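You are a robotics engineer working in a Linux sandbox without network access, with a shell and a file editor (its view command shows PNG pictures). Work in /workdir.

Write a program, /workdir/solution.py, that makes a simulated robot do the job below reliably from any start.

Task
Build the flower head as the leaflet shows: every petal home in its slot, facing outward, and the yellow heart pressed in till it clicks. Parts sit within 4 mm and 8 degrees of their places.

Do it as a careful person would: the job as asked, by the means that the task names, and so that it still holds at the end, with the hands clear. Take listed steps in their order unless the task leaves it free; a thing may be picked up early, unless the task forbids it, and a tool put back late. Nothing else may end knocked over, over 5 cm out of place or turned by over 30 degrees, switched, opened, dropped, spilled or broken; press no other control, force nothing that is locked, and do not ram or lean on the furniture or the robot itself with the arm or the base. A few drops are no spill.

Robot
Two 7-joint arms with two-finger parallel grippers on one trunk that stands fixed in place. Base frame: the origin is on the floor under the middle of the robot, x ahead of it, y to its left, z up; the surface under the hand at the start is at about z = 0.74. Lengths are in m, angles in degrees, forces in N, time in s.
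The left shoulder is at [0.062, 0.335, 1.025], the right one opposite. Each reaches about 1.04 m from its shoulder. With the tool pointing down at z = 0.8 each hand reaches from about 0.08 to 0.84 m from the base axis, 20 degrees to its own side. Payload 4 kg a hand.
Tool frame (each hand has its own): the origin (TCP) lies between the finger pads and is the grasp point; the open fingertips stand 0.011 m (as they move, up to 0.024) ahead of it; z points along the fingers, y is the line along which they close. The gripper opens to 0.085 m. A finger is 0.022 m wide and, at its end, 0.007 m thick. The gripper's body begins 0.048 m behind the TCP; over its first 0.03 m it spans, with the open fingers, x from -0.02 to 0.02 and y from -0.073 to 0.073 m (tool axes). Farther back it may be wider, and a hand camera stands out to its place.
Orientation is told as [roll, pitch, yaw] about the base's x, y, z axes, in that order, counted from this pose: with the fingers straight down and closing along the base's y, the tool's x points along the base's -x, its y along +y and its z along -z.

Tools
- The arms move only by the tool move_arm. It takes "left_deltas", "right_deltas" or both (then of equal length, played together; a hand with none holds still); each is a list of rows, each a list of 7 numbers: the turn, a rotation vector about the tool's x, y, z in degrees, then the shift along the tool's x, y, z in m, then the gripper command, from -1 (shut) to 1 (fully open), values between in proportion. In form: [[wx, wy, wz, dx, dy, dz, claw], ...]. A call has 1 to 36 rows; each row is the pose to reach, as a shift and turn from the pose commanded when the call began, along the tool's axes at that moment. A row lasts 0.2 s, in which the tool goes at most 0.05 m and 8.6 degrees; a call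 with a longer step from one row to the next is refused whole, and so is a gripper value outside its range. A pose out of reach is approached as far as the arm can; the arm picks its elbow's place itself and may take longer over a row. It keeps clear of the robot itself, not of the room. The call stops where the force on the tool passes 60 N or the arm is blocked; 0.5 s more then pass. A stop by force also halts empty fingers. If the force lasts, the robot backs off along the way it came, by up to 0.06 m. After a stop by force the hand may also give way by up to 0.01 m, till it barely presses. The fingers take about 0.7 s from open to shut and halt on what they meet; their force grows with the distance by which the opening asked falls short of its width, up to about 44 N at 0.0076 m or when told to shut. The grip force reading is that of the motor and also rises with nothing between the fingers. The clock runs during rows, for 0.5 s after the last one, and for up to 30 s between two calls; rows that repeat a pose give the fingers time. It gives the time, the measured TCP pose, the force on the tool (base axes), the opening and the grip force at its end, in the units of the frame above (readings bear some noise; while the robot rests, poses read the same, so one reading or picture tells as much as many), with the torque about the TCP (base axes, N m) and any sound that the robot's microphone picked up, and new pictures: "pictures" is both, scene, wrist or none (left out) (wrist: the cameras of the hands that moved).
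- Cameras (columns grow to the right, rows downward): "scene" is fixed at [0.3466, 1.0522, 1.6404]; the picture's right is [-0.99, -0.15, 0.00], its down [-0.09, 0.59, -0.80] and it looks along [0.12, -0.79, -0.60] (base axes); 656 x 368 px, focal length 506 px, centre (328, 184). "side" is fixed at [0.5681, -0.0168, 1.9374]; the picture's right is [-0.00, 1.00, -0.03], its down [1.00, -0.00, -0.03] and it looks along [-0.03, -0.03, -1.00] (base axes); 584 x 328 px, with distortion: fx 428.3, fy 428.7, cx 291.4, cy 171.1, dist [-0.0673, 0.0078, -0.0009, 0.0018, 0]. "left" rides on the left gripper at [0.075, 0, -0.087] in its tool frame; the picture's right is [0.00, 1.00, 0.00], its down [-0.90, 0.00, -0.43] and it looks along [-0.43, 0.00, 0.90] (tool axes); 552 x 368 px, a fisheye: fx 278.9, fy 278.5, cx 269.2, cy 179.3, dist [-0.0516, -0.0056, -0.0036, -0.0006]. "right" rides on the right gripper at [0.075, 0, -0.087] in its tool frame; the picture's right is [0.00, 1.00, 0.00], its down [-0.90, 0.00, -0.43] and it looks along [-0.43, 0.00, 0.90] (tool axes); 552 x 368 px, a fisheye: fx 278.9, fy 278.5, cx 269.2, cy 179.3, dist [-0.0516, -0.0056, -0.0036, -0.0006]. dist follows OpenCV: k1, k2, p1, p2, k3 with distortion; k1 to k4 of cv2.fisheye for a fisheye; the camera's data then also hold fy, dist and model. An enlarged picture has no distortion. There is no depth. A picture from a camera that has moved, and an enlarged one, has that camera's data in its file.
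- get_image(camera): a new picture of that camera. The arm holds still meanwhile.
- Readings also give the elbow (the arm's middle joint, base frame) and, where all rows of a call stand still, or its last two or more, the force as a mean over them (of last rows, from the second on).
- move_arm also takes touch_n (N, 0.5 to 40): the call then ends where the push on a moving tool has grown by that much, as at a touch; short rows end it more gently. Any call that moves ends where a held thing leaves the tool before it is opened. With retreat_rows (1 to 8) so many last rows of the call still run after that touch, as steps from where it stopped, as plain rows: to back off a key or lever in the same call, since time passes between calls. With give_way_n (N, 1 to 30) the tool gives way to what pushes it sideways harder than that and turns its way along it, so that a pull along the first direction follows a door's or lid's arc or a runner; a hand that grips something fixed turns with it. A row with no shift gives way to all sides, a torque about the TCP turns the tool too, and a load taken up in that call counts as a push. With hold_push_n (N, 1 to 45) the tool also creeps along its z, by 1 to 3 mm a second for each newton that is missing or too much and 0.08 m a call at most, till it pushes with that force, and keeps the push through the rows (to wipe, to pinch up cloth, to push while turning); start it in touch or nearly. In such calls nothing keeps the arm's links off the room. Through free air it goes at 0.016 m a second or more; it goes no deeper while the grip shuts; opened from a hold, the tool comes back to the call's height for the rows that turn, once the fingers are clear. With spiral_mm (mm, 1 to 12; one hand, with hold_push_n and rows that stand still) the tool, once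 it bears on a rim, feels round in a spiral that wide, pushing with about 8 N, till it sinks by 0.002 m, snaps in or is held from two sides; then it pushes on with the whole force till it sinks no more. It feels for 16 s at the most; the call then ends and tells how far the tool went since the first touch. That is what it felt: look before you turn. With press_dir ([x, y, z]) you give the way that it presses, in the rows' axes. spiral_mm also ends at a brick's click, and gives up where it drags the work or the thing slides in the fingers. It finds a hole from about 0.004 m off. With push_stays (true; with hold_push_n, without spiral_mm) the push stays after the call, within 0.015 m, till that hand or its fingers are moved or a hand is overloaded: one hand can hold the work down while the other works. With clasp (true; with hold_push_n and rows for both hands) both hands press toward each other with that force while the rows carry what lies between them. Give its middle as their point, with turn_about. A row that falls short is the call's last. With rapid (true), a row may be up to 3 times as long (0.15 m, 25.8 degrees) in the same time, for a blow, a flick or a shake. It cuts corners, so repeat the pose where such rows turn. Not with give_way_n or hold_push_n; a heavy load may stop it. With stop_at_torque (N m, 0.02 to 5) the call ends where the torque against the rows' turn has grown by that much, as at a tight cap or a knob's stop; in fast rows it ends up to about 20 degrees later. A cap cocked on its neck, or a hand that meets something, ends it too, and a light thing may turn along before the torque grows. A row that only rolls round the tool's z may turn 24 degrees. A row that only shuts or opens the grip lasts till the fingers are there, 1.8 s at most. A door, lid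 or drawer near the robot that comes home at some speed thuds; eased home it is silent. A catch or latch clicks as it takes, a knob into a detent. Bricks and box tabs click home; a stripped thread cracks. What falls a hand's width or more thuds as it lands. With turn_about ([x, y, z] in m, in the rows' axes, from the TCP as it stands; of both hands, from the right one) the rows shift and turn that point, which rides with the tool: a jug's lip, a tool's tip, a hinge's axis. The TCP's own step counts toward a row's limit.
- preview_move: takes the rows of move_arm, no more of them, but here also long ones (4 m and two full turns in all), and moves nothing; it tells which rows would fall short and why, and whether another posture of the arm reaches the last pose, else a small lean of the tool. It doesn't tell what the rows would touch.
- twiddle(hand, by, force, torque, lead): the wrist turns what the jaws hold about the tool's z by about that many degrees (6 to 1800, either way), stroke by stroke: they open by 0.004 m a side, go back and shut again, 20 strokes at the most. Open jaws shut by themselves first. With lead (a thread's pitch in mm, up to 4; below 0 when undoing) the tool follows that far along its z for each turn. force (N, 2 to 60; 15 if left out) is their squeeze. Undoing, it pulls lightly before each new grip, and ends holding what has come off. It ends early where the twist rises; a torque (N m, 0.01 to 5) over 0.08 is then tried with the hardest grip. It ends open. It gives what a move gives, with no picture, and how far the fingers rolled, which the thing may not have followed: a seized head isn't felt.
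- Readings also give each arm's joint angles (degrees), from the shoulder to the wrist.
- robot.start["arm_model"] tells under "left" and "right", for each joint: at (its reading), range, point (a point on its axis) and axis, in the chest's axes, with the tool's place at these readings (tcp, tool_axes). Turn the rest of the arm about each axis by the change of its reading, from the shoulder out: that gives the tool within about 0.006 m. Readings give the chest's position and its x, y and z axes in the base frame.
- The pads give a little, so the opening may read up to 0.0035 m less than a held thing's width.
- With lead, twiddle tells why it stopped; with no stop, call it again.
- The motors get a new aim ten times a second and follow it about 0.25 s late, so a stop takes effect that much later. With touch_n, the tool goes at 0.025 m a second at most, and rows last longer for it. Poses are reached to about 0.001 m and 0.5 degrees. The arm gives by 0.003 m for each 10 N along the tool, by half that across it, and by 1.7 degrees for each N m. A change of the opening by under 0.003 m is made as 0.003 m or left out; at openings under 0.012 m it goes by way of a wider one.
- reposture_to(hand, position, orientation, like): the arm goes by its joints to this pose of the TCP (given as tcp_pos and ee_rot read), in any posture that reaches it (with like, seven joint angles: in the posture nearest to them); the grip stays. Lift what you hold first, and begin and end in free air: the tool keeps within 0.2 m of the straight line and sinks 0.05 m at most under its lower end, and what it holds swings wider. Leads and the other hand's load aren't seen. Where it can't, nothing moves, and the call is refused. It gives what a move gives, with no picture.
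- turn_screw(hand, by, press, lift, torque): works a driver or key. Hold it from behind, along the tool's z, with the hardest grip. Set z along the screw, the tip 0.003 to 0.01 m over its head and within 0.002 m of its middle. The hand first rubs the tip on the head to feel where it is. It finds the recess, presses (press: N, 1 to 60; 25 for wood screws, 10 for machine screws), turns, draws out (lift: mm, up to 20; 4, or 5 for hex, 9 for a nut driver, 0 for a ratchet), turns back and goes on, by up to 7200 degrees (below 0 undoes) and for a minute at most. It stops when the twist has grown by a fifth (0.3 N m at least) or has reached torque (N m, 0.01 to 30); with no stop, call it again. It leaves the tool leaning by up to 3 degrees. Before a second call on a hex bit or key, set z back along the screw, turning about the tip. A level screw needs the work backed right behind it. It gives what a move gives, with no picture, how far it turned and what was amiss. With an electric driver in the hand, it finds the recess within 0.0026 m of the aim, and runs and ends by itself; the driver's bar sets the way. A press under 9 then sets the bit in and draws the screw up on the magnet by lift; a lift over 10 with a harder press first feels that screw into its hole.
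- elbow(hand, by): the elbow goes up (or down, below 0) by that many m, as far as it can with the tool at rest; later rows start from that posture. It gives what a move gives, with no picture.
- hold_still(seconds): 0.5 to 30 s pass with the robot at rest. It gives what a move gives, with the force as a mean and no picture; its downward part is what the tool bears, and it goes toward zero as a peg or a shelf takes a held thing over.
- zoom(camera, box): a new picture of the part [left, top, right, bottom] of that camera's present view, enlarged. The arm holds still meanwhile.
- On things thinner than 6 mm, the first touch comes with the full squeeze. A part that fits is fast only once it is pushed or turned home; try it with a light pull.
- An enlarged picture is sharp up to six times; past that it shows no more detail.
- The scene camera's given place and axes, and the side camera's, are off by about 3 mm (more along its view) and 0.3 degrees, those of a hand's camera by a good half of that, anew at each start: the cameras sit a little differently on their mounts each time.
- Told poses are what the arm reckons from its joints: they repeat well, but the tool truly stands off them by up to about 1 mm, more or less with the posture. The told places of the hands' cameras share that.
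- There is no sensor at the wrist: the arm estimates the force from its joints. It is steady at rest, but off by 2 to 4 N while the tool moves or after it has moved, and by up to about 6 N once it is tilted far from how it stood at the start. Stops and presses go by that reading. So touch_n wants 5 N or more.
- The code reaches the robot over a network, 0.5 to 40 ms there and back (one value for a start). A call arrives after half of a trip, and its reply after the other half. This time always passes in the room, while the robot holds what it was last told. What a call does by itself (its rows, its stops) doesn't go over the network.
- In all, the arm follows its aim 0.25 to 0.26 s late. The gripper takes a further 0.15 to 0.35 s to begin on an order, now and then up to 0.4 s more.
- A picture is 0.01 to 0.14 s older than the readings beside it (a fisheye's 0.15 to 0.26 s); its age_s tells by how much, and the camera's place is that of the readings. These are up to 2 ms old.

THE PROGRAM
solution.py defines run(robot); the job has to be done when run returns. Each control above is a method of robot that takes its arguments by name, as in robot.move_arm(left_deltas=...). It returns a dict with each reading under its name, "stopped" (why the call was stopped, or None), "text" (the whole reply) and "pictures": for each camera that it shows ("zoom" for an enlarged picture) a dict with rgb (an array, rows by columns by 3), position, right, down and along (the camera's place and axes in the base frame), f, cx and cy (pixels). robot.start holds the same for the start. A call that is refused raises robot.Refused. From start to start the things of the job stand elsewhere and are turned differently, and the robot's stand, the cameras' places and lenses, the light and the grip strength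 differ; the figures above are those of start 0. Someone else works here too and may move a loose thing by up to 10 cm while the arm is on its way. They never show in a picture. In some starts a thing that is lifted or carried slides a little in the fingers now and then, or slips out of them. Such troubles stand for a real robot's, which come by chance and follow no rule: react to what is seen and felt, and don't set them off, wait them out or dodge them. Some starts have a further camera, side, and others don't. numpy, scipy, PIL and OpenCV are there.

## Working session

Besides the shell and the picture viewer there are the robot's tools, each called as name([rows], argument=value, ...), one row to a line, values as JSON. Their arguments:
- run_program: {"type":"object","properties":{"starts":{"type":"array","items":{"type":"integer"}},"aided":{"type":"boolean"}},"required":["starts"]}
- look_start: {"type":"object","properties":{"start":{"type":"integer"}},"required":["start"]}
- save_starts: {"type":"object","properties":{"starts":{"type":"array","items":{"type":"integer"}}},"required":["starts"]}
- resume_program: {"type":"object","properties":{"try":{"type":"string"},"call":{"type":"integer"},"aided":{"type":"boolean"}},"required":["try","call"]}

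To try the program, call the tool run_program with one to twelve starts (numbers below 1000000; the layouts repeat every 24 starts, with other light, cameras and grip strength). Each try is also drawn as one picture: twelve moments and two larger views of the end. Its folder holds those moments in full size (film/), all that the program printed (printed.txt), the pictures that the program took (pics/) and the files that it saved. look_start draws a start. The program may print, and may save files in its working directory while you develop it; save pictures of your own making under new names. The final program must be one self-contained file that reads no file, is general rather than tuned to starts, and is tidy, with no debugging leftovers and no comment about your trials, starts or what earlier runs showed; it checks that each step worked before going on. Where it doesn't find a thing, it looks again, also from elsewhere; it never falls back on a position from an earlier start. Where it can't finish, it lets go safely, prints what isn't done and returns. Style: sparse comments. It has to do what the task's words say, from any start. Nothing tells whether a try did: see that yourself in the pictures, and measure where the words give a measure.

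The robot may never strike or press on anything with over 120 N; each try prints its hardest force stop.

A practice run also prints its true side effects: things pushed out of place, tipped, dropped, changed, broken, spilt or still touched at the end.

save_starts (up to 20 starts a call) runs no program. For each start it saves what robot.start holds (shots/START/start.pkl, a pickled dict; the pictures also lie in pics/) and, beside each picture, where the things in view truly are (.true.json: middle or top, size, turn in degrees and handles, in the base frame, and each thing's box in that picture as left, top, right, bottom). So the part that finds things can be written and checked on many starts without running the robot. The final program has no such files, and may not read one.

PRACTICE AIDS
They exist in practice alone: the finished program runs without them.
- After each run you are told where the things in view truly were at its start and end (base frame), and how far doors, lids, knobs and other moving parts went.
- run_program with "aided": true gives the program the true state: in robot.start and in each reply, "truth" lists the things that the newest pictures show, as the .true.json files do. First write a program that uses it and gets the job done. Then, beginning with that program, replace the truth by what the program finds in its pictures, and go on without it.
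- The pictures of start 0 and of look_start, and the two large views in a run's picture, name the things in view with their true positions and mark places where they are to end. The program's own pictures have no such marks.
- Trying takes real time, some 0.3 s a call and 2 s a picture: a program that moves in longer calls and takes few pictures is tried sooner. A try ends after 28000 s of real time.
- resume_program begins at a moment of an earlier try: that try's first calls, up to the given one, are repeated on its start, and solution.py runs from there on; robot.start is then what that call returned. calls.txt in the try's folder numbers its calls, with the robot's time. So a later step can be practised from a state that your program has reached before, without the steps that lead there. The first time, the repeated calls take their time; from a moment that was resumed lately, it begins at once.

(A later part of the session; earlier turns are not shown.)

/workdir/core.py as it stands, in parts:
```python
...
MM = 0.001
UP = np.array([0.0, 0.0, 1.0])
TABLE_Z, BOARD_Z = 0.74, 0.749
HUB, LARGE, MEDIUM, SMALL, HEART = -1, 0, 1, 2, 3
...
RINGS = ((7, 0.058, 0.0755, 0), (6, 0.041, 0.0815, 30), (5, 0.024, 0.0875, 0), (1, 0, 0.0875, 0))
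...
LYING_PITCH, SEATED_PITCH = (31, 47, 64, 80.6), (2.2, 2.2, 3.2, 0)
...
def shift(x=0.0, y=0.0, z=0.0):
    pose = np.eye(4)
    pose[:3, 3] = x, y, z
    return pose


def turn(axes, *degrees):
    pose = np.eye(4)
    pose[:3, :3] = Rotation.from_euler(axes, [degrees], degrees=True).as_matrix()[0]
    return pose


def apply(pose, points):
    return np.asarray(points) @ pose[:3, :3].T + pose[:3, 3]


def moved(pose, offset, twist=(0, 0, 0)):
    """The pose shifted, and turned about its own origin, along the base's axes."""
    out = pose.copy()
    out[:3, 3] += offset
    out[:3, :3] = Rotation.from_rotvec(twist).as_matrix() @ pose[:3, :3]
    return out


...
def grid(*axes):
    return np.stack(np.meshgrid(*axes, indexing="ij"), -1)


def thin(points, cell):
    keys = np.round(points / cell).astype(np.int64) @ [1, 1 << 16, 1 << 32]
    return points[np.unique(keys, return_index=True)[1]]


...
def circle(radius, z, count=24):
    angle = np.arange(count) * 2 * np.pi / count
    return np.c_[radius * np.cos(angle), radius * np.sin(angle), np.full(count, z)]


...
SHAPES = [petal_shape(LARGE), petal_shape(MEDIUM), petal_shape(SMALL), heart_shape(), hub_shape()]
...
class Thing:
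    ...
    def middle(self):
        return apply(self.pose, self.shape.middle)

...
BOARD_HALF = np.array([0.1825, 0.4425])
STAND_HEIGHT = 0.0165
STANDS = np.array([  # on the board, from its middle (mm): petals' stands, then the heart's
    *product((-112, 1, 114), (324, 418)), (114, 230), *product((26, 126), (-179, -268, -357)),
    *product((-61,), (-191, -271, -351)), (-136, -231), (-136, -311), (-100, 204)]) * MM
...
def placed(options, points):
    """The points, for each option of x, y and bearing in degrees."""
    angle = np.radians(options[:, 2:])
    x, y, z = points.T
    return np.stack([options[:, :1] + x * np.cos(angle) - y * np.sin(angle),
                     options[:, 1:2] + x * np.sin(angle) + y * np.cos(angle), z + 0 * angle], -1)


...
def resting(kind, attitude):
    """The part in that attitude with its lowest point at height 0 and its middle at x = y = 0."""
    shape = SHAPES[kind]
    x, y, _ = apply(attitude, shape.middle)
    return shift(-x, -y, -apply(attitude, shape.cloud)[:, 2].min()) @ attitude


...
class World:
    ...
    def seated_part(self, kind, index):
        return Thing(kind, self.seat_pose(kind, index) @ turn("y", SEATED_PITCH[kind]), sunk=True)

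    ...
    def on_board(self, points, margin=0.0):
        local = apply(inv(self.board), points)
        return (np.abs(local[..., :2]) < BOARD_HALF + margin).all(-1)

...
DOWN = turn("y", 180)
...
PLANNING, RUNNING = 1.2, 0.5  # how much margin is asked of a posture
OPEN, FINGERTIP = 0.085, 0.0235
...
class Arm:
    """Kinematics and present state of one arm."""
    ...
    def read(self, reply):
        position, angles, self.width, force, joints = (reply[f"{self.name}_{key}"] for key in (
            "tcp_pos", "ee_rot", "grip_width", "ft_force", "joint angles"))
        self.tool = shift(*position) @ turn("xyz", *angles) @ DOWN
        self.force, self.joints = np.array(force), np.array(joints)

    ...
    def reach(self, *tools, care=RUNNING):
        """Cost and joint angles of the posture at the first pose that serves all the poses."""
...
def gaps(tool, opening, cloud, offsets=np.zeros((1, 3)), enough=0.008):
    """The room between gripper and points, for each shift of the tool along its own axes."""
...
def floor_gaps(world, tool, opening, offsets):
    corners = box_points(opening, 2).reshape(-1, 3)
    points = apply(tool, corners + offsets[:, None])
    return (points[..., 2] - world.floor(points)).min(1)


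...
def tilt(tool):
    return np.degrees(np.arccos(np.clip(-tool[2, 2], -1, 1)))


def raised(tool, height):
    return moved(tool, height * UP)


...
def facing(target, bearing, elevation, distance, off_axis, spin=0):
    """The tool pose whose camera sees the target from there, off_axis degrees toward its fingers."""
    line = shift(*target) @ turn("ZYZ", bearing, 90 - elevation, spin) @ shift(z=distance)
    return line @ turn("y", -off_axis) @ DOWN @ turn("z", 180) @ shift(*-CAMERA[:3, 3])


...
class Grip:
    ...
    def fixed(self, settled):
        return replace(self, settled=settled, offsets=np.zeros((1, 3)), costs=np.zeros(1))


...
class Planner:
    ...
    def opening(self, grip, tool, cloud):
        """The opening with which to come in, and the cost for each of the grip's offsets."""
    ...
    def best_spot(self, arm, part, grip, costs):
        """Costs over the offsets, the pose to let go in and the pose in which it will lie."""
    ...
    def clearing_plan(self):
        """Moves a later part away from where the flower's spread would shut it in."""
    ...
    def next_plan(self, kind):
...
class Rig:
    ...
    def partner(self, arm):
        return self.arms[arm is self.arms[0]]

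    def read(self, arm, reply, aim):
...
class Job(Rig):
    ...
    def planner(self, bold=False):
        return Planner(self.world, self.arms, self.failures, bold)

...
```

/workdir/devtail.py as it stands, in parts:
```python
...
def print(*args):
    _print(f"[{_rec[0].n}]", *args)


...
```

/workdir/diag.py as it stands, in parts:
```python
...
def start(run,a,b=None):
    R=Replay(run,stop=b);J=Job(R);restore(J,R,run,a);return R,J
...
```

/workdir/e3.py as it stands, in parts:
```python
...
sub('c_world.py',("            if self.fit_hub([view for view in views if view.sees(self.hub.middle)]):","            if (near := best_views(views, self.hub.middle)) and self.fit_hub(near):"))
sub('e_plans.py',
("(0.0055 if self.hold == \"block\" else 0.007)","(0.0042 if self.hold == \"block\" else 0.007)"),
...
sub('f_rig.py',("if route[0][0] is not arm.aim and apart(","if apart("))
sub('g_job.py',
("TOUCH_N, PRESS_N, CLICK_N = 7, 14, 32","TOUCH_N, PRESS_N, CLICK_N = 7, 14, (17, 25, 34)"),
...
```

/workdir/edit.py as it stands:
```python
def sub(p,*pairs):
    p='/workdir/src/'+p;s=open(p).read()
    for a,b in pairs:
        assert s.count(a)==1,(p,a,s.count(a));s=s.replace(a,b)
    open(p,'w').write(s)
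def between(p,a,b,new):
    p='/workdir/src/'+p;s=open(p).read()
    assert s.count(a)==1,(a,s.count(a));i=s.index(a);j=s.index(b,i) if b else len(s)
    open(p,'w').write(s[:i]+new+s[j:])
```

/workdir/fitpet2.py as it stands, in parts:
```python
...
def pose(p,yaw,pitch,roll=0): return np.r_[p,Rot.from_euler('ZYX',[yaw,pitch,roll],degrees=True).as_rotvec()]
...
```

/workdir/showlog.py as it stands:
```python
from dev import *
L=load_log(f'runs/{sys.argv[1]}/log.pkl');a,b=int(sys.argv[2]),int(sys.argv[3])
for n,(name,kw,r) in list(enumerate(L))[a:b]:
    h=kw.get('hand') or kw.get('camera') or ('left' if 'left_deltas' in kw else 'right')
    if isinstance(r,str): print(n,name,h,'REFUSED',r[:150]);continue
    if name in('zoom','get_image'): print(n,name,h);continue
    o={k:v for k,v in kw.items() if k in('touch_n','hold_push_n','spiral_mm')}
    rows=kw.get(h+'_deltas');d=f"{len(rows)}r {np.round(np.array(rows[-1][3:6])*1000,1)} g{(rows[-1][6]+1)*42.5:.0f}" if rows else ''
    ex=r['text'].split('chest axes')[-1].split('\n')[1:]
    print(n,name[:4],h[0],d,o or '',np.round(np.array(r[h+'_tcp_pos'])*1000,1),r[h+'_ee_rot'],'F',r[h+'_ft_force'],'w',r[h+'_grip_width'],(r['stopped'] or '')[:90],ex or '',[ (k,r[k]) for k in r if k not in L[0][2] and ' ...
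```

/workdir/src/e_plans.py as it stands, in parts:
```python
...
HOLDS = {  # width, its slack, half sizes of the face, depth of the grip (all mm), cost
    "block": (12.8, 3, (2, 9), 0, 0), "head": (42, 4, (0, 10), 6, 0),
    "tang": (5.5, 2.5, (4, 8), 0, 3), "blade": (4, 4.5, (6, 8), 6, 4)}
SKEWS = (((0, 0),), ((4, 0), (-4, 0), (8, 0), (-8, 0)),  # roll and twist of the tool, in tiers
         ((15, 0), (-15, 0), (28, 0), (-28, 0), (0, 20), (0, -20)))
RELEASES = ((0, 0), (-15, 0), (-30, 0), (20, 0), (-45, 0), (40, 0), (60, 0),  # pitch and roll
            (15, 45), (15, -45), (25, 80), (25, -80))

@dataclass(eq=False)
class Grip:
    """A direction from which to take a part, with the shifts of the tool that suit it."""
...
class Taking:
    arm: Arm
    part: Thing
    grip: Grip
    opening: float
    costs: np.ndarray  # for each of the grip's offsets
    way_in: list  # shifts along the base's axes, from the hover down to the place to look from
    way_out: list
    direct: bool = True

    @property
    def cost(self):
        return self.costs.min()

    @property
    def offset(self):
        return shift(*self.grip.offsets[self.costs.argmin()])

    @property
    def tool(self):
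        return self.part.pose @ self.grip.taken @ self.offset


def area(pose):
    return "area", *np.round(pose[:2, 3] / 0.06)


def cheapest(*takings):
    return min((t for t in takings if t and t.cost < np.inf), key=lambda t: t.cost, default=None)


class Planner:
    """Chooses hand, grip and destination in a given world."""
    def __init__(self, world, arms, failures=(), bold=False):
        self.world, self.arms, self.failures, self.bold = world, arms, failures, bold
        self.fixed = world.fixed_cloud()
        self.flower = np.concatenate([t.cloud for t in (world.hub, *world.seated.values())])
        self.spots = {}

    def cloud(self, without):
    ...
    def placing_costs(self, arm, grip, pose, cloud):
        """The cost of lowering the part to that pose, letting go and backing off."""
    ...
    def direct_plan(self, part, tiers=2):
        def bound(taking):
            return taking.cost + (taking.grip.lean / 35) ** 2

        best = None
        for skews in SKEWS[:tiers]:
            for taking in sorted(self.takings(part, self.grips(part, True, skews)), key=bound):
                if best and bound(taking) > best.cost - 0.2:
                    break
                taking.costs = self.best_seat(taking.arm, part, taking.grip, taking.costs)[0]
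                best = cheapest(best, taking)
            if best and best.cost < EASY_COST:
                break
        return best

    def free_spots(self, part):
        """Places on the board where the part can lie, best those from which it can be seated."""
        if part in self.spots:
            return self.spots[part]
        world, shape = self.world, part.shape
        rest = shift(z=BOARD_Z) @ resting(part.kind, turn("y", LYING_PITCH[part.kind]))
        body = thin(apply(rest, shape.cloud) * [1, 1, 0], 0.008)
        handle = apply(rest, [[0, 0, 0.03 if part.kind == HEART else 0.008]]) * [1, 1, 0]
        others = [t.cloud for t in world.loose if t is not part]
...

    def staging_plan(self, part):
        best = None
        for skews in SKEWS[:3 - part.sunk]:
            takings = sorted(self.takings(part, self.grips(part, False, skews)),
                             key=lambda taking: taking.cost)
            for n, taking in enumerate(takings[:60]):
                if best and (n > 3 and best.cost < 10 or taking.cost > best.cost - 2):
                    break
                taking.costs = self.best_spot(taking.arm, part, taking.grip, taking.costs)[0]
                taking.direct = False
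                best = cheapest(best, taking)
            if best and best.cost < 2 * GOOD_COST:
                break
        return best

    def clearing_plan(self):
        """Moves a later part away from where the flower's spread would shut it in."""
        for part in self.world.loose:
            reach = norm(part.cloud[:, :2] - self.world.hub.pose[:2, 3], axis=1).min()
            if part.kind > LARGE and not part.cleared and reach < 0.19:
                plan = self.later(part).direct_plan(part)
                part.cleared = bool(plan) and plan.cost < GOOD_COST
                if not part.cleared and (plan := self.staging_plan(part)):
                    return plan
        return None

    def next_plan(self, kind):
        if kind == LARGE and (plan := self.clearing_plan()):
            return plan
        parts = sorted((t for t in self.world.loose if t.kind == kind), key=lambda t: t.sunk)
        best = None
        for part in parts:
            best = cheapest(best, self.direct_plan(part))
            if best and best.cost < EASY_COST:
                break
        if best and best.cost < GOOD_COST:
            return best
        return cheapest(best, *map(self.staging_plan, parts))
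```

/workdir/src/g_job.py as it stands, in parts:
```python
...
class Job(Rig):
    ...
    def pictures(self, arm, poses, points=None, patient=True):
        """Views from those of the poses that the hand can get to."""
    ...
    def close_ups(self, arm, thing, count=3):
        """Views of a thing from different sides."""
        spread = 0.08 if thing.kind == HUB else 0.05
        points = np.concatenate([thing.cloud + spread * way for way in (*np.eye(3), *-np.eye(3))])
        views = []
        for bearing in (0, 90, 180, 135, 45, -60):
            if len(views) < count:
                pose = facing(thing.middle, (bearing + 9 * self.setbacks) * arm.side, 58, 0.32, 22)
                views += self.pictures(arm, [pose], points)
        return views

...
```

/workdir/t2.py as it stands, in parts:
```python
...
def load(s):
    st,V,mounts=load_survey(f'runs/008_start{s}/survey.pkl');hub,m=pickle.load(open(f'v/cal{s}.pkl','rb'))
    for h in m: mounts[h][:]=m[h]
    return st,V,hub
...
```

```bash
cd /workdir; python3 showlog.py 017_start8 1 20 | cut -c1-220; python3 - <<'E'
from diag import *
R,J=start('017_start8',12)
print(R.n,[a.held for a in J.arms])
a=J.arms[1];c,pose,rest=J.planner().best_spot(a,a.held,a.grip,np.zeros(1))
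for p in (pose,rest): print((p[:3,3]*1000).round(),Rotation.from_matrix(p[:3,:3]).as_euler('ZXY',degrees=True).round(),Thing(2,p).middle)
R,J=start('017_start8',59)
for t in J.world.loose: print(t.kind,(t.pose[:3,3]*1000).round(),Rotation.from_matrix(t.pose[:3,:3]).as_euler('ZXY',degrees=True).round())
E
```

```text
1 repo r   [ 485.9 -379.   930.1] [-48.9, -0.1, -152.3] F [0.3, -1.4, -0.7] w 0.0851   
2 move r 3r [-0.  35.5 30.8] g85  [ 486.  -379.5  883.5] [-49.0, -0.1, -152.2] F [0.5, -0.8, -1.4] w 0.0851   
3 move r 4r [-0.  36.5 31.6] g85  [ 486.4 -379.3  834.8] [-49.0, -0.1, -152.2] F [0.8, 0.1, -2.1] w 0.0851   
4 zoom right
5 move r 1r [-0.  0.  0.] g28  [ 486.4 -379.2  834.8] [-49.0, -0.1, -152.2] F [0.8, 0.1, -2.0] w 0.0283   
6 move r 2r [-1.  -1.6 14.9] g28  [ 479.7 -368.9  826.8] [-48.2, 0.5, -152.2] F [-0.9, -2.5, -0.9] w 0.0283   
7 move r 8r [-0.  0. 40.] g28 {'touch_n': 9} [ 465.9 -342.5  799.7] [-48.2, 0.5, -152.2] F [-0.5, -2.0, 0.1] w 0.0283   
8 move r 1r [ 0. -0. -0.] g0  [ 465.9 -342.4  799.7] [-48.2, 0.5, -152.2] F [-0.5, -2.1, -0.1] w 0.0028   
9 move r 2r [ 0.  -5.9 -5.4] g0  [ 465.6 -342.4  807.7] [-48.2, 0.6, -152.2] F [-0.1, -1.8, -1.2] w 0.0028   
10 move r 5r [  0.4 -56.7 -51.1] g0  [ 465.9 -342.8  883.8] [-48.2, 0.6, -152.2] F [-0.5, -1.5, -1.3] w 0.0028   
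11 move r 3r [  0.6 -86.3 -77.8] g0  [ 465.5 -343.2 1000.5] [-47.8, 0.4, -152.3] F [-0.2, -1.5, -2.2] w 0.0028   
12 repo r   [ 600.1  315.8 1000.7] [60.9, -0.1, -59.9] F [0.6, 0.4, 0.2] w 0.0028   
13 move r 4r [ -0.  -91.6  50.6] g0  [600.  314.7 895.2] [61.2, -0.2, -59.9] F [0.5, 0.9, 1.6] w 0.0028   
14 move r 3r [ -0.  -52.5  29. ] g0  [600.5 315.  836.4] [61.2, -0.1, -59.9] F [-0.7, -1.6, 1.2] w 0.0028   
15 move r 7r [ -0.  -17.5   9.7] g0 {'touch_n': 7} [600.  314.8 816. ] [61.4, -0.1, -60.0] F [0.2, -0.3, 4.9] w 0.0028   
16 move r 1r [-0.  0.  0.] g24  [600.2 315.  815. ] [61.0, 0.0, -60.0] F [0.0, 0.8, 1.5] w 0.0239   
17 move r 7r [ -0.   52.5 -59. ] g24  [576.3 302.3 890.1] [60.9, 0.0, -59.9] F [1.1, -0.3, 0.2] w 0.0239   
18 move r 1r [-0.  0.  0.] g85  [577.3 302.  889.7] [60.9, 0.0, -59.9] F [0.2, 0.8, 1.1] w 0.0851   
19 move r 2r [ -0.   35.2 -19.4] g85  [577.2 301.8 930. ] [61.1, 0.1, -59.9] F [0.8, 1.3, 0.6] w 0.0851   Traceback (most recent call last):
  File "<stdin>", line 2, in <module>
  File "/workdir/diag.py", line 8, in start
    R=Replay(run,stop=b);J=Job(R);restore(J,R,run,a);return R,J
                           ~~~^^^
  File "/workdir/core.py", line 1642, in __init__
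    super().__init__(robot)
    ~~~~~~~~~~~~~~~~^^^^^^^
  File "/workdir/core.py", line 1487, in __init__
    self.arms = [Arm(name, robot.start) for name in ("left", "right")]
                 ~~~^^^^^^^^^^^^^^^^^^^
  File "/workdir/core.py", line 990, in __init__
    self.lens, self.mount = start["pictures"][name], np.eye(4)
                            ~~~~~~~~~~~~~~~~~^^^^^^
KeyError: 'left'
```

View /workdir/runs/017_start8/film.png

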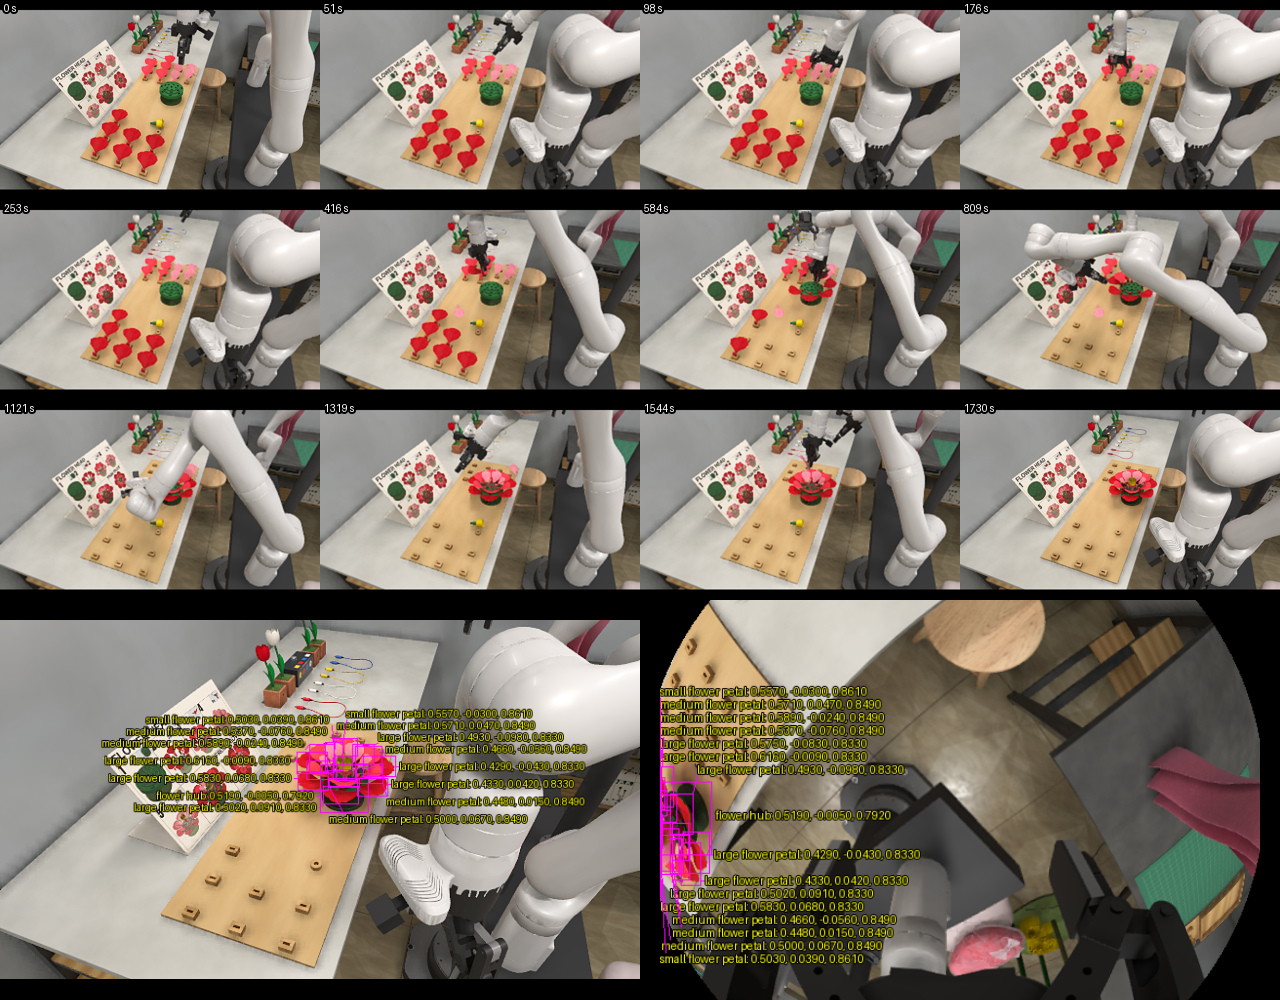

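```bash
cd /workdir; python3 - <<'E'
from edit import *
sub('g_job.py',('''        for bearing in (0, 90, 180, 135, 45, -60):
            if len(views) < count:
                pose = facing(thing.middle, (bearing + 9 * self.setbacks) * arm.side, 58, 0.32, 22)
                views += self.pictures(arm, [pose], points)
''','''        for hand, bearing in product((arm, self.partner(arm)), (0, 90, 180, 135, 45, -60)):
            if len(views) < count:
                pose = facing(thing.middle, (bearing + 9 * self.setbacks) * hand.side, 58, 0.32, 22)
                views += self.pictures(hand, [pose], points)
'''))
E
cat > mc.py <<'E'
"""mc.py kind seed count [back] : how often is there no plan for a part that lies somewhere"""
from dev import *
def height(w,p):
    h=np.where(w.on_board(p),BOARD_Z,TABLE_Z)
    l=apply(inv(w.board),p)[:,None,:2]-STANDS
    return np.where((np.abs(l)<[.016,.0106]).all(2).any(1),BOARD_Z+STAND_HEIGHT,h)
def settle(w,kind,x,y,yaw,pitch,rng):
    S=SHAPES[kind];pts=thin(S.cloud,.004);com=S.middle*.45+[0,0,.003] if kind<3 else S.middle
    def pose(a):
        T=turn('ZXY',yaw,a[0],a[1]);c=apply(T,com);T=shift(x-c[0],y-c[1])@T
        p=apply(T,pts);T=raised(T,(height(w,p)-p[:,2]).max());return T,apply(T,com)[2]
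    a=np.array([0.,pitch]);e=pose(a)[1]
    for i in range(250):
        b=a+rng.normal(size=2)*(3 if i<150 else 1);f=pose(b)[1]
        if f<e: a,e=b,f
    return pose(a)[0]
def sample_world(kind,n,back):
    rng=np.random.default_rng(n*4+kind)
    while True:
        s=int(rng.integers(12));st,w=pickle.load(open(f'v/world{s}.pkl','rb'));w.attempts=Counter()
        box=[((-.25,.22),(.12,.55)),((-.1,.25),(-.55,-.1)),((-.3,.05),(-.53,.15)),((-.25,.05),(.05,.35))][kind]
        x,y,_=apply(w.board,[rng.uniform(*box[0]),rng.uniform(*box[1]),0])
        if x<.27 or np.hypot(x-w.hub.pose[0,3],y-w.hub.pose[1,3])<.1: continue
        T=settle(w,kind,x,y,rng.uniform(0,360),-90 if back else LYING_PITCH[kind],rng);t=Thing(kind,T)
        if w.leaflet is not None:
            l=apply(inv(w.leaflet),t.cloud)
            if ((l[:,0]>-.005)&(np.abs(l[:,1])<.22)).any(): continue
        w.loose=[o for o in w.loose if o.sunk or o.kind==3]
        w.loose=[o for o in w.loose if not(o.kind==3 and kind==3) and cKDTree(o.cloud).query(t.cloud)[0].min()>.003]+[t]
        return s,st,w,t
def sim(st,w,t,cls=Planner):
    """the others are taken to go in without trouble, in their order"""
    arms=[Arm(h,st) for h in('left','right')];out=[]
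    def stage(k):
        g=k.grip.fixed(k.grip.settled@k.offset);c,pose,rest=P.best_spot(k.arm,t,g,g.costs,*([k.flip] if hasattr(k,'flip') else []));t.pose=rest;t.cleared=True
        out.append(f'[{k.grip.hold}{k.grip.lean}s{k.grip.skew}:{k.cost:.0f}]')
    for o in w.loose: o.cleared=o is not t
    P=cls(w,arms);k=P.clearing_plan()
    if k: out.append('pre');stage(k)
    w.loose=[o for o in w.loose if o.kind>t.kind or o is t]
    w.seated={(kind,i):w.seated_part(kind,i) for kind in range(t.kind+1) for i in range(RINGS[kind][0])};del w.seated[t.kind,0]
    for i in range(4):
        for o in w.loose: o.cleared=True
        P=cls(w,arms);k=P.next_plan(t.kind)
        if not k: out.append('STUCK');break
        if k.direct: out.append(f'{k.grip.lean}s{k.grip.skew}:{k.cost:.0f}');break
        stage(k)
    return ' '.join(out)
if __name__=='__main__':
    kind,first,count=map(int,sys.argv[1:4]);back=len(sys.argv)>4
    for n in range(first,first+count):
        s,st,w,t=sample_world(kind,n,back);t0=time.time()
        d=f"k{kind}{'b'*back} n{n} w{s} {(t.pose[:3,3]*1000).round()} {Rotation.from_matrix(t.pose[:3,:3]).as_euler('ZXY',degrees=True).round()} hub {norm(t.middle[:2]-w.hub.pose[:2,3])*1000:.0f}"
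        print(d,sim(st,w,t),f'{time.time()-t0:.0f}s',flush=True)
E
python3 -c "import dev"; (timeout 560 python3 mc.py 2 0 90 > v/mc2.txt 2>&1 &) ; timeout 560 python3 mc.py 2 0 40 b > v/mc2b.txt 2>&1; sleep 2; cat v/mc2b.txt; wc -l v/mc2.txt; grep -E "STUCK|Error" v/mc2.txt
```

```text
k2b n0 w10 [434.  89. 761.] [  33.    2. -131.] hub 237 pre [block-180s0:14] 0s0:4 27s
k2b n1 w5 [ 293. -260.  760.] [ 135.   -7. -116.] hub 368 [tang165s4:16] 0s0:4 34s
k2b n2 w1 [320. 150. 763.] [ -63.    1. -125.] hub 204 pre [tang165s0:17] 10s0:4 30s
k2b n3 w1 [300. -20. 765.] [ -50.   10. -132.] hub 209 pre [tang-165s0:14] 0s0:4 30s
k2b n4 w10 [ 584. -277.  759.] [  30.  -31. -102.] hub 358 STUCK 5s
k2b n5 w4 [ 565. -268.  761.] [  -4.   17. -113.] hub 209 STUCK 4s
k2b n6 w10 [ 387. -457.  754.] [-103.    0. -124.] hub 513 [block-180s0:14] 0s0:4 4s
k2b n7 w1 [ 288. -430.  753.] [-147.   -9. -118.] hub 505 [tang-165s8:19] 0s0:4 12s
k2b n8 w0 [ 545. -435.  759.] [-126.   19. -106.] hub 342 STUCK 6s
k2b n9 w1 [ 428. -130.  759.] [ 158.  -16. -108.] hub 236 STUCK 4s
k2b n10 w1 [305.  82. 763.] [-109.    0. -124.] hub 154 pre [block-180s0:16] 0s0:4 28s
k2b n11 w10 [549. 170. 763.] [  31.    0. -123.] hub 155 pre [tang-165s8:18] 0s0:4 19s
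k2b n12 w9 [475. -60. 756.] [ -10.    2. -102.] hub 203 pre [blade-15s0:15] 0s0:4 7s
k2b n13 w3 [ 518. -537.  753.] [-152.   -9. -118.] hub 513 [block-180s0:15] 10s0:4 12s
k2b n14 w6 [ 522. -243.  784.] [  75.    1. -146.] hub 390 [block165s0:12] 0s0:4 13s
k2b n15 w7 [381. -67. 759.] [ -27.    0. -130.] hub 258 [tang-180s8:17] 0s0:4 21s
k2b n16 w11 [ 434. -497.  753.] [-135.   -9. -118.] hub 525 [block-180s0:15] 0s0:4 20s
k2b n17 w7 [ 535. -313.  753.] [-13.   0. -94.] hub 348 [blade0s0:16] 0s0:3 9s
k2b n18 w2 [330. -91. 763.] [-119.    0. -123.] hub 132 pre [tang-150s8:19] 0s0:4 24s
k2b n19 w8 [ 638. -140.  784.] [ -59.    0. -145.] hub 133 pre [block-180s0:13] 10s0:4 7s
k2b n20 w8 [ 629. -329.  763.] [  -7.    0. -123.] hub 323 STUCK 6s
k2b n21 w11 [253. -91. 754.] [ 134.    0. -124.] hub 229 [tang165s0:17] 0s0:4 17s
k2b n22 w7 [ 474. -162.  770.] [ 151.   38. -115.] hub 226 [tang-105s0:14] 0s0:3 42s
k2b n23 w9 [347. 198. 763.] [ 110.    0. -124.] hub 89 STUCK 6s
k2b n24 w4 [ 603. -507.  743.] [105.   3. -90.] hub 511 [blade-30s0:15] 10s0:4 7s
k2b n25 w7 [ 595. -144.  763.] [  -2.    0. -124.] hub 178 [tang135s28:22] 0s0:4 17s
k2b n26 w2 [ 262. -375.  753.] [ 116.  -10. -118.] hub 511 [tang150s4:19] 10s0:4 13s
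k2b n27 w7 [412. -44. 763.] [-179.    0. -124.] hub 141 pre [block-180s4:16] 10s0:4 20s
k2b n28 w4 [ 483. -245.  763.] [ -39.    1. -124.] hub 154 pre [tang165s8:17] 10s0:4 14s
k2b n29 w4 [ 646. -367.  753.] [ 78.  -8. -90.] hub 386 [blade0s0:15] 10s0:4 6s
k2b n30 w10 [ 378. -197.  754.] [  75.    0. -124.] hub 398 [block-180s0:14] 0s0:4 5s
k2b n31 w3 [ 714. -537.  754.] [  -8.    0. -123.] hub 535 STUCK 5s
k2b n32 w8 [ 311. -250.  754.] [ 147.    0. -123.] hub 321 [tang165s8:19] 10s0:4 10s
k2b n33 w9 [340. -84. 763.] [ -79.    0. -124.] hub 221 [block-180s0:17] 10s0:4 20s
k2b n34 w7 [ 556. -156.  763.] [ -22.    0. -124.] hub 183 STUCK 15s
k2b n35 w0 [ 315. -144.  754.] [ -14.    0. -124.] hub 318 [tang-165s28:19] 0s0:4 14s
k2b n36 w10 [ 429. -167.  761.] [ 122.  -20. -112.] hub 315 [tang165s0:18] 0s0:4 13s
90 v/mc2.txt
k2 n63 w8 [629.  63. 757.] [-114.   -0.   62.] hub 88 STUCK 11s
k2 n66 w4 [474.  17. 757.] [95. -2. 62.] hub 129 STUCK 12s
k2 n76 w0 [539. 102. 757.] [-54.   0.  62.] hub 110 STUCK 12s
k2 n84 w6 [562. -87. 758.] [-142.   -7.   62.] hub 224 STUCK 4s
```

```bash
cd /workdir; python3 - <<'E'
from edit import *
f='e_plans.py'
sub(f,('''"blade": (4, 4.5, (6, 8), 6, 4)}''','''"blade": (3.5, 2.7, (6, 8), 6, 4), "tip": (0,)}'''),
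('''    direct: bool = True

''','''    direct: bool = True
    drag: np.ndarray = None  # how to draw the part along, where it is only touched

'''),
('''        self.spots = {}
''','''        self.free_spots = cache(self.find_spots)
'''))
between(f,'    def free_spots(self, part):','    def staging_plan(','''    def find_spots(self, part, overturned):
        """Places on the board where the part can lie, best those from which it can go on."""
        world, shape = self.world, part.shape
        attitude = turn("ZY", 180, -90) if overturned else turn("y", LYING_PITCH[part.kind])
        rest = shift(z=BOARD_Z) @ resting(part.kind, attitude)
        body = thin(apply(rest, shape.cloud) * [1, 1, 0], 0.008)
        handle = apply(rest, [[0, 0, 0.03 if part.kind == HEART else 0.008]]) * [1, 1, 0]
        others = [t.cloud for t in world.loose if t is not part]
        flat = cKDTree(thin(np.concatenate([self.fixed, *others]) * [1, 1, 0], 3 * MM))
        places = apply(world.board, grid(*(np.arange(0.03 - half, half - 0.02, 0.015)
                                           for half in BOARD_HALF), [0]).reshape(-1, 3))[:, :2]
        places = places[norm(places - world.hub.pose[:2, 3], axis=1) > 0.165]
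        options = np.c_[np.repeat(places, 12, 0), np.tile(np.arange(12) * 30, len(places))]
        room = flat.query(placed(options, handle))[0][:, 0] - 0.014
        options, room = options[room > 0.006], room[room > 0.006]
        room = np.minimum(room, flat.query(placed(options, body))[0].min(1))
        wrists = placed(options, np.array([[0.16, 0, 0]]))[:, 0]
        spans = np.min([norm((wrists - arm.shoulder)[:, :2], axis=1) for arm in self.arms], 0)
        from_hub = norm(placed(options, handle)[:, 0, :2] - world.hub.pose[:2, 3], axis=1)
        merit = (np.minimum(room, 0.016) * 120 - np.abs(spans - 0.42) * 5
                 - np.maximum(0, 0.2 - from_hub) * 30 + 3 * np.minimum(0, room - 0.003) / MM)
        later, found, easy = self.later(part), [], 0
        for _ in range(30):
            if easy >= 7 or not len(merit) or merit.max() < -8:
                break
            x, y, bearing = options[merit.argmax()]
            laid = Thing(part.kind, shift(x, y) @ turn("z", bearing) @ rest)
            plan = later.any_taking(laid, "blade") if overturned else later.direct_plan(laid, 1)
            cost = (plan.cost if plan else 12) - merit.max() + 2
            easy += cost < 10
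            found.append((cost + 15 * overturned, laid.pose))
            merit[(norm(options[:, :2] - [x, y], axis=1) < 0.06)
                  & (np.cos(np.radians(options[:, 2] - bearing)) > 0.6)] = -np.inf
        return sorted(found, key=lambda spot: spot[0])[:12]

    def releases(self, part, overturned):
        """Poses to let go in, each with its cost and the pose in which the part will then lie."""
        for pitch, roll in ((0, 0), (15, 0), (-15, 0)) if overturned else RELEASES:
            pivot = shift(*(part.shape.middle if pitch > 0 else (0, 0, -0.015)))
            for cost, rest in self.free_spots(part, overturned):
                if LYING_PITCH[part.kind] + pitch >= 10:
                    yield (cost + abs(pitch) / 15 + abs(roll) / 20 + self.world.attempts[area(rest)],
                           rest @ pivot @ turn("YZ", pitch, roll) @ inv(pivot), rest)

    def best_spot(self, arm, part, grip, costs):
        """Costs over the offsets, the pose to let go in and the pose in which it will lie."""
        cloud, best = self.cloud(part), (np.full(len(costs), np.inf), None, None)
        from_blade_side = grip.hold == "block" and -140 < grip.lean < -40
        for extra, pose, rest in self.releases(part, from_blade_side):
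            if costs.min() + extra < best[0].min():
                drop = BOARD_Z + MM - apply(pose, part.shape.cloud)[:, 2].min()
                floor = floor_gaps(self.world, pose @ grip.settled, grip.release, grip.offsets)
                pose = raised(pose, np.clip(4 * MM - floor[costs.argmin()], drop, drop + 0.015))
                total = costs + extra + self.placing_costs(arm, grip, pose, cloud)
                if total.min() < best[0].min():
                    best = total, pose, rest
        return best

    def any_taking(self, part, *holds):
        grips = self.grips(part, False, SKEWS[0])
        return cheapest(*self.takings(part, (grip for grip in grips if grip.hold in holds)))

''')
sub(f,('''    def clearing_plan(self):''','''    def dragging_plan(self, part):
        """Draws a part that no grip suits to where one does, or at least away from the hub."""
        world, ways = self.world, []
        if part.sunk or world.attempts["drags"] > 8:
            return None
        cloud, body = self.cloud(part), thin(part.cloud, 4 * MM)
        trees = cKDTree(cloud), cKDTree(self.flower)
        for way in np.r_[circle(0.02, 0, 12), circle(0.05, 0, 12)]:
            swept = body + np.linspace(0, way, 8)[:, None]
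            near, near_flower = ((tree.query(swept, distance_upper_bound=0.003)[0] < 1).mean(1)
                                 for tree in trees)
            off_board = (np.abs(apply(inv(world.board), swept)[..., :2]) - BOARD_HALF).max((1, 2))
            if near_flower.max() <= near_flower[0] and off_board[-1] < max(off_board[0], 0) + 0.005:
                from_hub = min(0.22, norm((part.middle + way - world.hub.middle)[:2]))
                ways.append((200 * near[1:].mean() - 60 * from_hub, way))
        takings = sorted(self.takings(part, touches(part)), key=lambda taking: taking.cost)
        best = None
        for cost, way in sorted(ways, key=lambda entry: entry[0])[:10]:
            there = Planner(replace_part(world, part, way), self.arms)
            plan = there.any_taking(there.world.loose[-1], *HOLDS)
            for taking in takings[:20]:
                tool = taking.tool
                steps = np.linspace(0, way, 6) @ tool[:3, :3]
                if (gaps(tool, 0, cloud, steps).min() > 2 * MM
                        and taking.arm.reach(tool, raised(moved(tool, way), 0.03))[0] < np.inf):
                    total = taking.costs + cost + (plan.cost if plan else 20) + 40
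                    best = cheapest(best, replace(taking, costs=total, drag=way))
                    break
        return best

    def clearing_plan(self):'''),
('''                if not part.cleared and (plan := self.staging_plan(part)):
''','''                if not part.cleared and (plan := self.staging_plan(part) or self.dragging_plan(part)):
'''),
('''        return cheapest(best, *map(self.staging_plan, parts))
''','''        return (cheapest(best, *map(self.staging_plan, parts))
                or cheapest(*map(self.dragging_plan, parts)))
'''),
('''@dataclass
class Taking:''','''def touches(part):
    """Ways to set the shut fingertips on the part."""
    backs = np.outer(np.arange(0.05, -0.012, -MM), -UP)
    for spot, *angles in product((part.middle, part.pose[:3, 3]), range(0, 360, 45), (10, 30, 50),
                                 (0, 180)):
        tool = shift(*spot) @ turn("ZYZ", *angles) @ DOWN @ shift(z=-FINGERTIP)
        back = backs[np.argmax(gaps(tool, 0, part.cloud, backs) < MM)]
        taken = inv(part.pose) @ tool @ shift(*back)
        yield Grip("tip", 0, 0, taken, taken, np.zeros((1, 3)), np.array([2 * (spot is not part.middle)]))


@dataclass
class Taking:'''))
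sub(f,('''            there = Planner(replace_part(world, part, way), self.arms)
            plan = there.any_taking(there.world.loose[-1], *HOLDS)
''','''            plan = alone.any_taking(replace(part, pose=moved(part.pose, way)), *HOLDS)
'''),
('''        best = None
        for cost, way in sorted(ways''','''        alone, best = Planner(world, self.arms, bold=True), None
        for cost, way in sorted(ways'''),
('''    for spot, *angles in product((part.middle, part.pose[:3, 3]), range(0, 360, 45), (10, 30, 50),
                                 (0, 180)):''','''    spots = (0, part.middle), (2, part.pose[:3, 3])
    for (cost, spot), *angles in product(spots, range(0, 360, 45), (10, 30, 50), (0, 180)):'''),
('np.array([2 * (spot is not part.middle)]))','np.array([cost]))'))
E
python3 - <<'E'
s=open('/workdir/mc.py').read()
s=s.replace("com=S.middle*.45+[0,0,.003] if kind<3 else S.middle","com=S.middle*.3+[0,0,.002] if kind<3 else S.middle")
s=s.replace("    def stage(k):\n","    def stage(k):\n        if k.drag is not None:\n            out.append(f'<drag{(k.drag*1000).round()} tilt{tilt(k.tool):.0f}:{k.cost:.0f}>');t.pose=moved(t.pose,k.drag);w.attempts['drags']+=1;return\n")
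s=s.replace("""    P=cls(w,arms);k=P.clearing_plan()
    if k: out.append('pre');stage(k)
""","""    for i in range(4):
        P=cls(w,arms);k=P.clearing_plan()
        if not k: break
        out.append('pre');stage(k)
""")
s=s.replace("for i in range(4):\n        for o","for i in range(5):\n        for o")
s=s.replace("kind,first,count=map(int,sys.argv[1:4]);back=len(sys.argv)>4\n    for n in range(first,first+count):","kind=int(sys.argv[1]);back=len(sys.argv)>3\n    for n in eval(sys.argv[2]):")
open('/workdir/mc.py','w').write(s)
E
python3 -c "import dev"; (timeout 560 python3 mc.py 2 "[63,66,76,84]+list(range(90,150))" > v/mc2.txt 2>&1 &) ; timeout 560 python3 mc.py 2 "range(40)" b > v/mc2b.txt 2>&1; sleep 2; cat v/mc2b.txt; wc -l v/mc2.txt; grep -E "STUCK|Error|drag" v/mc2.txt
```

```text
k2b n0 w10 [428.  85. 756.] [  33.   -1. -125.] hub 244 0s0:50 13s
k2b n1 w5 [ 300. -267.  752.] [135.   0. -90.] hub 370 0s0:37 8s
k2b n2 w1 [316. 159. 752.] [-63.   0. -90.] hub 208 pre <drag[25. 43.  0.] tilt10:32> pre <drag[-10. -17.   0.] tilt10:33> pre <drag[20.  0.  0.] tilt10:33> pre <drag[-10. -17.   0.] tilt10:34> [blade-30s0:15] 0s0:4 42s
k2b n3 w1 [296. -12. 752.] [-50.   0. -90.] hub 211 pre <drag[ -0. -50.   0.] tilt10:32> [blade0s0:15] 0s0:4 16s
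k2b n4 w10 [ 574. -281.  766.] [ 30.  -7. -81.] hub 361 [blade15s0:16] 0s0:4 10s
k2b n5 w4 [ 555. -267.  752.] [ -4.   0. -90.] hub 207 pre [blade-30s0:17] 10s0:4 9s
k2b n6 w10 [ 389. -448.  743.] [-103.    0.  -90.] hub 509 [blade0s0:15] 0s0:4 7s
k2b n7 w1 [ 296. -424.  743.] [-147.    0.  -90.] hub 502 [blade0s0:15] 0s0:4 11s
k2b n8 w0 [ 553. -425.  762.] [-126.   10.  -72.] hub 342 [blade0s0:15] 10s0:4 11s
k2b n9 w1 [ 437. -134.  753.] [158.  -5. -90.] hub 238 [blade-15s0:15] 10s0:4 11s
k2b n10 w1 [308.  91. 752.] [-109.    0.  -90.] hub 154 pre [blade0s0:16] 10s0:4 10s
k2b n11 w10 [540. 165. 752.] [ 31.   0. -90.] hub 157 pre [blade-15s0:16] 0s0:4 9s
k2b n12 w9 [466. -59. 752.] [-10.   0. -90.] hub 203 pre [blade-15s0:15] 0s0:4 9s
k2b n13 w3 [ 527. -532.  743.] [-152.    0.  -90.] hub 511 [blade45s0:19] 10s4:5 11s
k2b n14 w6 [ 521. -248.  772.] [  75.   -8. -105.] hub 400 [blade0s0:15] 0s0:4 24s
k2b n15 w7 [374. -64. 753.] [ -27.    0. -123.] hub 265 0s0:49 13s
k2b n16 w11 [ 441. -490.  743.] [-135.    0.  -90.] hub 522 [blade0s0:14] 0s0:4 10s
k2b n17 w7 [ 527. -312.  752.] [-13.   0. -90.] hub 348 [blade0s0:15] 0s0:3 11s
k2b n18 w2 [335. -82. 752.] [-119.    0.  -90.] hub 128 pre <drag[-25. -43.   0.] tilt10:34> pre [blade-30s0:17] 10s0:4 20s
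k2b n19 w8 [ 634. -135.  769.] [-59.   0. -90.] hub 127 pre [blade-45s0:20] 10s0:4 8s
k2b n20 w8 [ 619. -327.  752.] [ -7.   0. -90.] hub 322 [blade0s0:16] 10s0:4 8s
k2b n21 w11 [260. -98. 743.] [134.   0. -90.] hub 230 [blade0s0:14] 0s0:4 10s
k2b n22 w7 [ 481. -170.  768.] [151.  28. -90.] hub 221 [blade-30s0:15] 0s0:4 19s
k2b n23 w9 [351. 189. 752.] [110.   0. -90.] hub 87 STUCK 13s
k2b n24 w4 [ 605. -514.  743.] [105.   0. -90.] hub 519 [blade-30s0:15] 10s0:4 7s
k2b n25 w7 [ 585. -144.  752.] [ -2.   0. -90.] hub 179 pre [blade-15s0:15] 0s0:4 8s
k2b n26 w2 [ 266. -383.  758.] [ 116.  -23. -117.] hub 518 [tang150s0:18] 10s0:4 34s
k2b n27 w7 [422. -43. 752.] [-179.    0.  -90.] hub 137 pre [blade-30s0:16] 10s0:4 7s
k2b n28 w4 [ 476. -239.  752.] [-39.   0. -90.] hub 152 pre [blade-15s0:15] 10s0:4 9s
k2b n29 w4 [ 643. -374.  759.] [ 78.  -3. -97.] hub 395 [blade0s0:15] 10s0:4 7s
k2b n30 w10 [ 375. -207.  743.] [ 75.   0. -90.] hub 401 [blade15s0:16] 0s0:4 7s
k2b n31 w3 [ 704. -536.  743.] [ -8.   0. -90.] hub 534 [blade15s0:16] 10s0:4 8s
k2b n32 w8 [ 319. -256.  743.] [147.   0. -90.] hub 321 [blade15s0:17] 10s0:5 10s
k2b n33 w9 [338. -74. 752.] [-79.   0. -90.] hub 218 pre [blade15s0:15] 10s0:4 8s
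k2b n34 w7 [ 547. -152.  752.] [-22.   0. -90.] hub 184 pre [blade-15s0:15] 0s0:4 8s
k2b n35 w0 [ 306. -142.  743.] [-14.   0. -90.] hub 322 [blade-45s0:19] 10s0:5 7s
k2b n36 w10 [ 434. -176.  752.] [122.   0. -90.] hub 315 [blade0s0:15] 0s0:4 7s
k2b n37 w0 [ 371. -128.  752.] [-96.  22. -90.] hub 209 pre [blade0s0:15] 0s0:3 9s
k2b n38 w3 [ 595. -424.  762.] [  72.    0. -123.] hub 472 [block-120s20:26] [blade-15s0:15] 10s0:4 19s
k2b n39 w5 [ 453. -135.  752.] [-146.    0.  -90.] hub 149 pre [blade15s0:21] 10s0:6 9s
64 v/mc2.txt
k2 n63 w8 [626.  55. 757.] [-114.   -0.   62.] hub 83 STUCK 28s
k2 n76 w0 [544.  95. 757.] [-54.   0.  62.] hub 103 pre <drag[-43.  25.   0.] tilt10:35> pre [block75s0:5] 0s0:3 20s
k2 n107 w1 [405. 202. 757.] [-76.   0.  62.] hub 85 STUCK 27s
k2 n131 w4 [ 637. -251.  760.] [135.   1.  48.] hub 205 pre <drag[-25. -43.   0.] tilt10:33> 20s0:4 11s
k2 n134 w5 [447. -76. 757.] [73.  0. 62.] hub 69 STUCK 27s
```

```bash
cd /workdir; cat > t23.py <<'E'
from mc import *
for n in (1,2,3):
    s,st,w,t=sample_world(2,n,True);arms=[Arm(h,st) for h in('left','right')];P=Planner(w,arms)
    print(n,w.board[:3,3],w.hub.pose[:3,3])
    for g in P.grips(t,False,SKEWS[0]):
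        if g.hold=='block' or g.lean==0:
            tool=t.pose@g.taken
            o,c=P.opening(g,tool,P.cloud(t))
            print('  ',g.hold,g.lean,len(g.offsets),round(tilt(tool)),round(c.min(),1),[round(a.reach(raised(tool,.1),tool,care=PLANNING)[0],1) for a in arms],(floor_gaps(w,tool,g.width,g.offsets).max()*1000).round(1),[round(k.cost,1) for k in P.takings(t,[g])])
E
python3 t23.py
```

```text
1 [ 0.495 -0.002  0.749] [0.482 0.039 0.748]
   block -150 21 60 inf [np.float64(2.1), inf] -11.4 []
   block -150 21 60 inf [np.float64(2.0), inf] -18.0 []
   block -135 14 45 inf [np.float64(1.5), inf] -1.7 []
   block -135 14 45 inf [np.float64(1.5), inf] -1.7 []
   block -120 12 30 inf [np.float64(0.8), inf] 2.0 []
   block -120 12 30 inf [np.float64(0.8), inf] 2.0 []
   block -105 5 15 inf [np.float64(0.7), inf] 1.2 []
   block -105 5 15 inf [np.float64(0.7), inf] 1.2 []
   blade 0 18 48 inf [inf, np.float64(0.0)] 26.4 []
   blade 0 18 48 inf [inf, np.float64(0.0)] 26.4 []
2 [0.459 0.052 0.749] [0.468 0.085 0.749]
   block -150 21 60 inf [np.float64(0.2), np.float64(0.4)] -11.4 []
   block -150 21 60 inf [np.float64(0.2), np.float64(0.3)] -27.0 []
   block -135 14 45 inf [np.float64(0.1), np.float64(0.2)] -9.6 []
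   block -135 14 45 inf [np.float64(0.0), np.float64(0.2)] -9.6 []
   block -120 12 30 inf [np.float64(0.1), np.float64(0.2)] -7.0 []
   block -120 12 30 inf [np.float64(0.0), np.float64(0.2)] -7.0 []
   block -105 5 15 inf [np.float64(0.0), np.float64(0.2)] -4.5 []
   block -105 5 15 inf [np.float64(0.0), np.float64(0.2)] -4.5 []
   blade 0 18 48 4.8 [inf, inf] 26.4 []
   blade 0 18 48 4.8 [inf, inf] 26.4 []
3 [0.459 0.052 0.749] [0.468 0.085 0.749]
   block -150 21 60 inf [inf, np.float64(0.1)] -11.4 []
   block -150 21 60 inf [inf, np.float64(0.1)] -27.0 []
   block -135 14 45 inf [np.float64(1.7), np.float64(0.0)] -9.6 []
   block -135 14 45 inf [np.float64(0.9), np.float64(0.0)] -9.6 []
   block -120 12 30 inf [np.float64(0.2), np.float64(0.0)] -7.0 []
   block -120 12 30 inf [np.float64(0.0), np.float64(0.0)] -7.0 []
   block -105 5 15 inf [np.float64(0.1), np.float64(0.0)] -4.5 []
   block -105 5 15 inf [np.float64(0.0), np.float64(0.0)] -4.5 []
   blade 0 18 48 4.8 [inf, inf] 35.4 []
   blade 0 18 48 4.8 [inf, inf] 35.4 []
```

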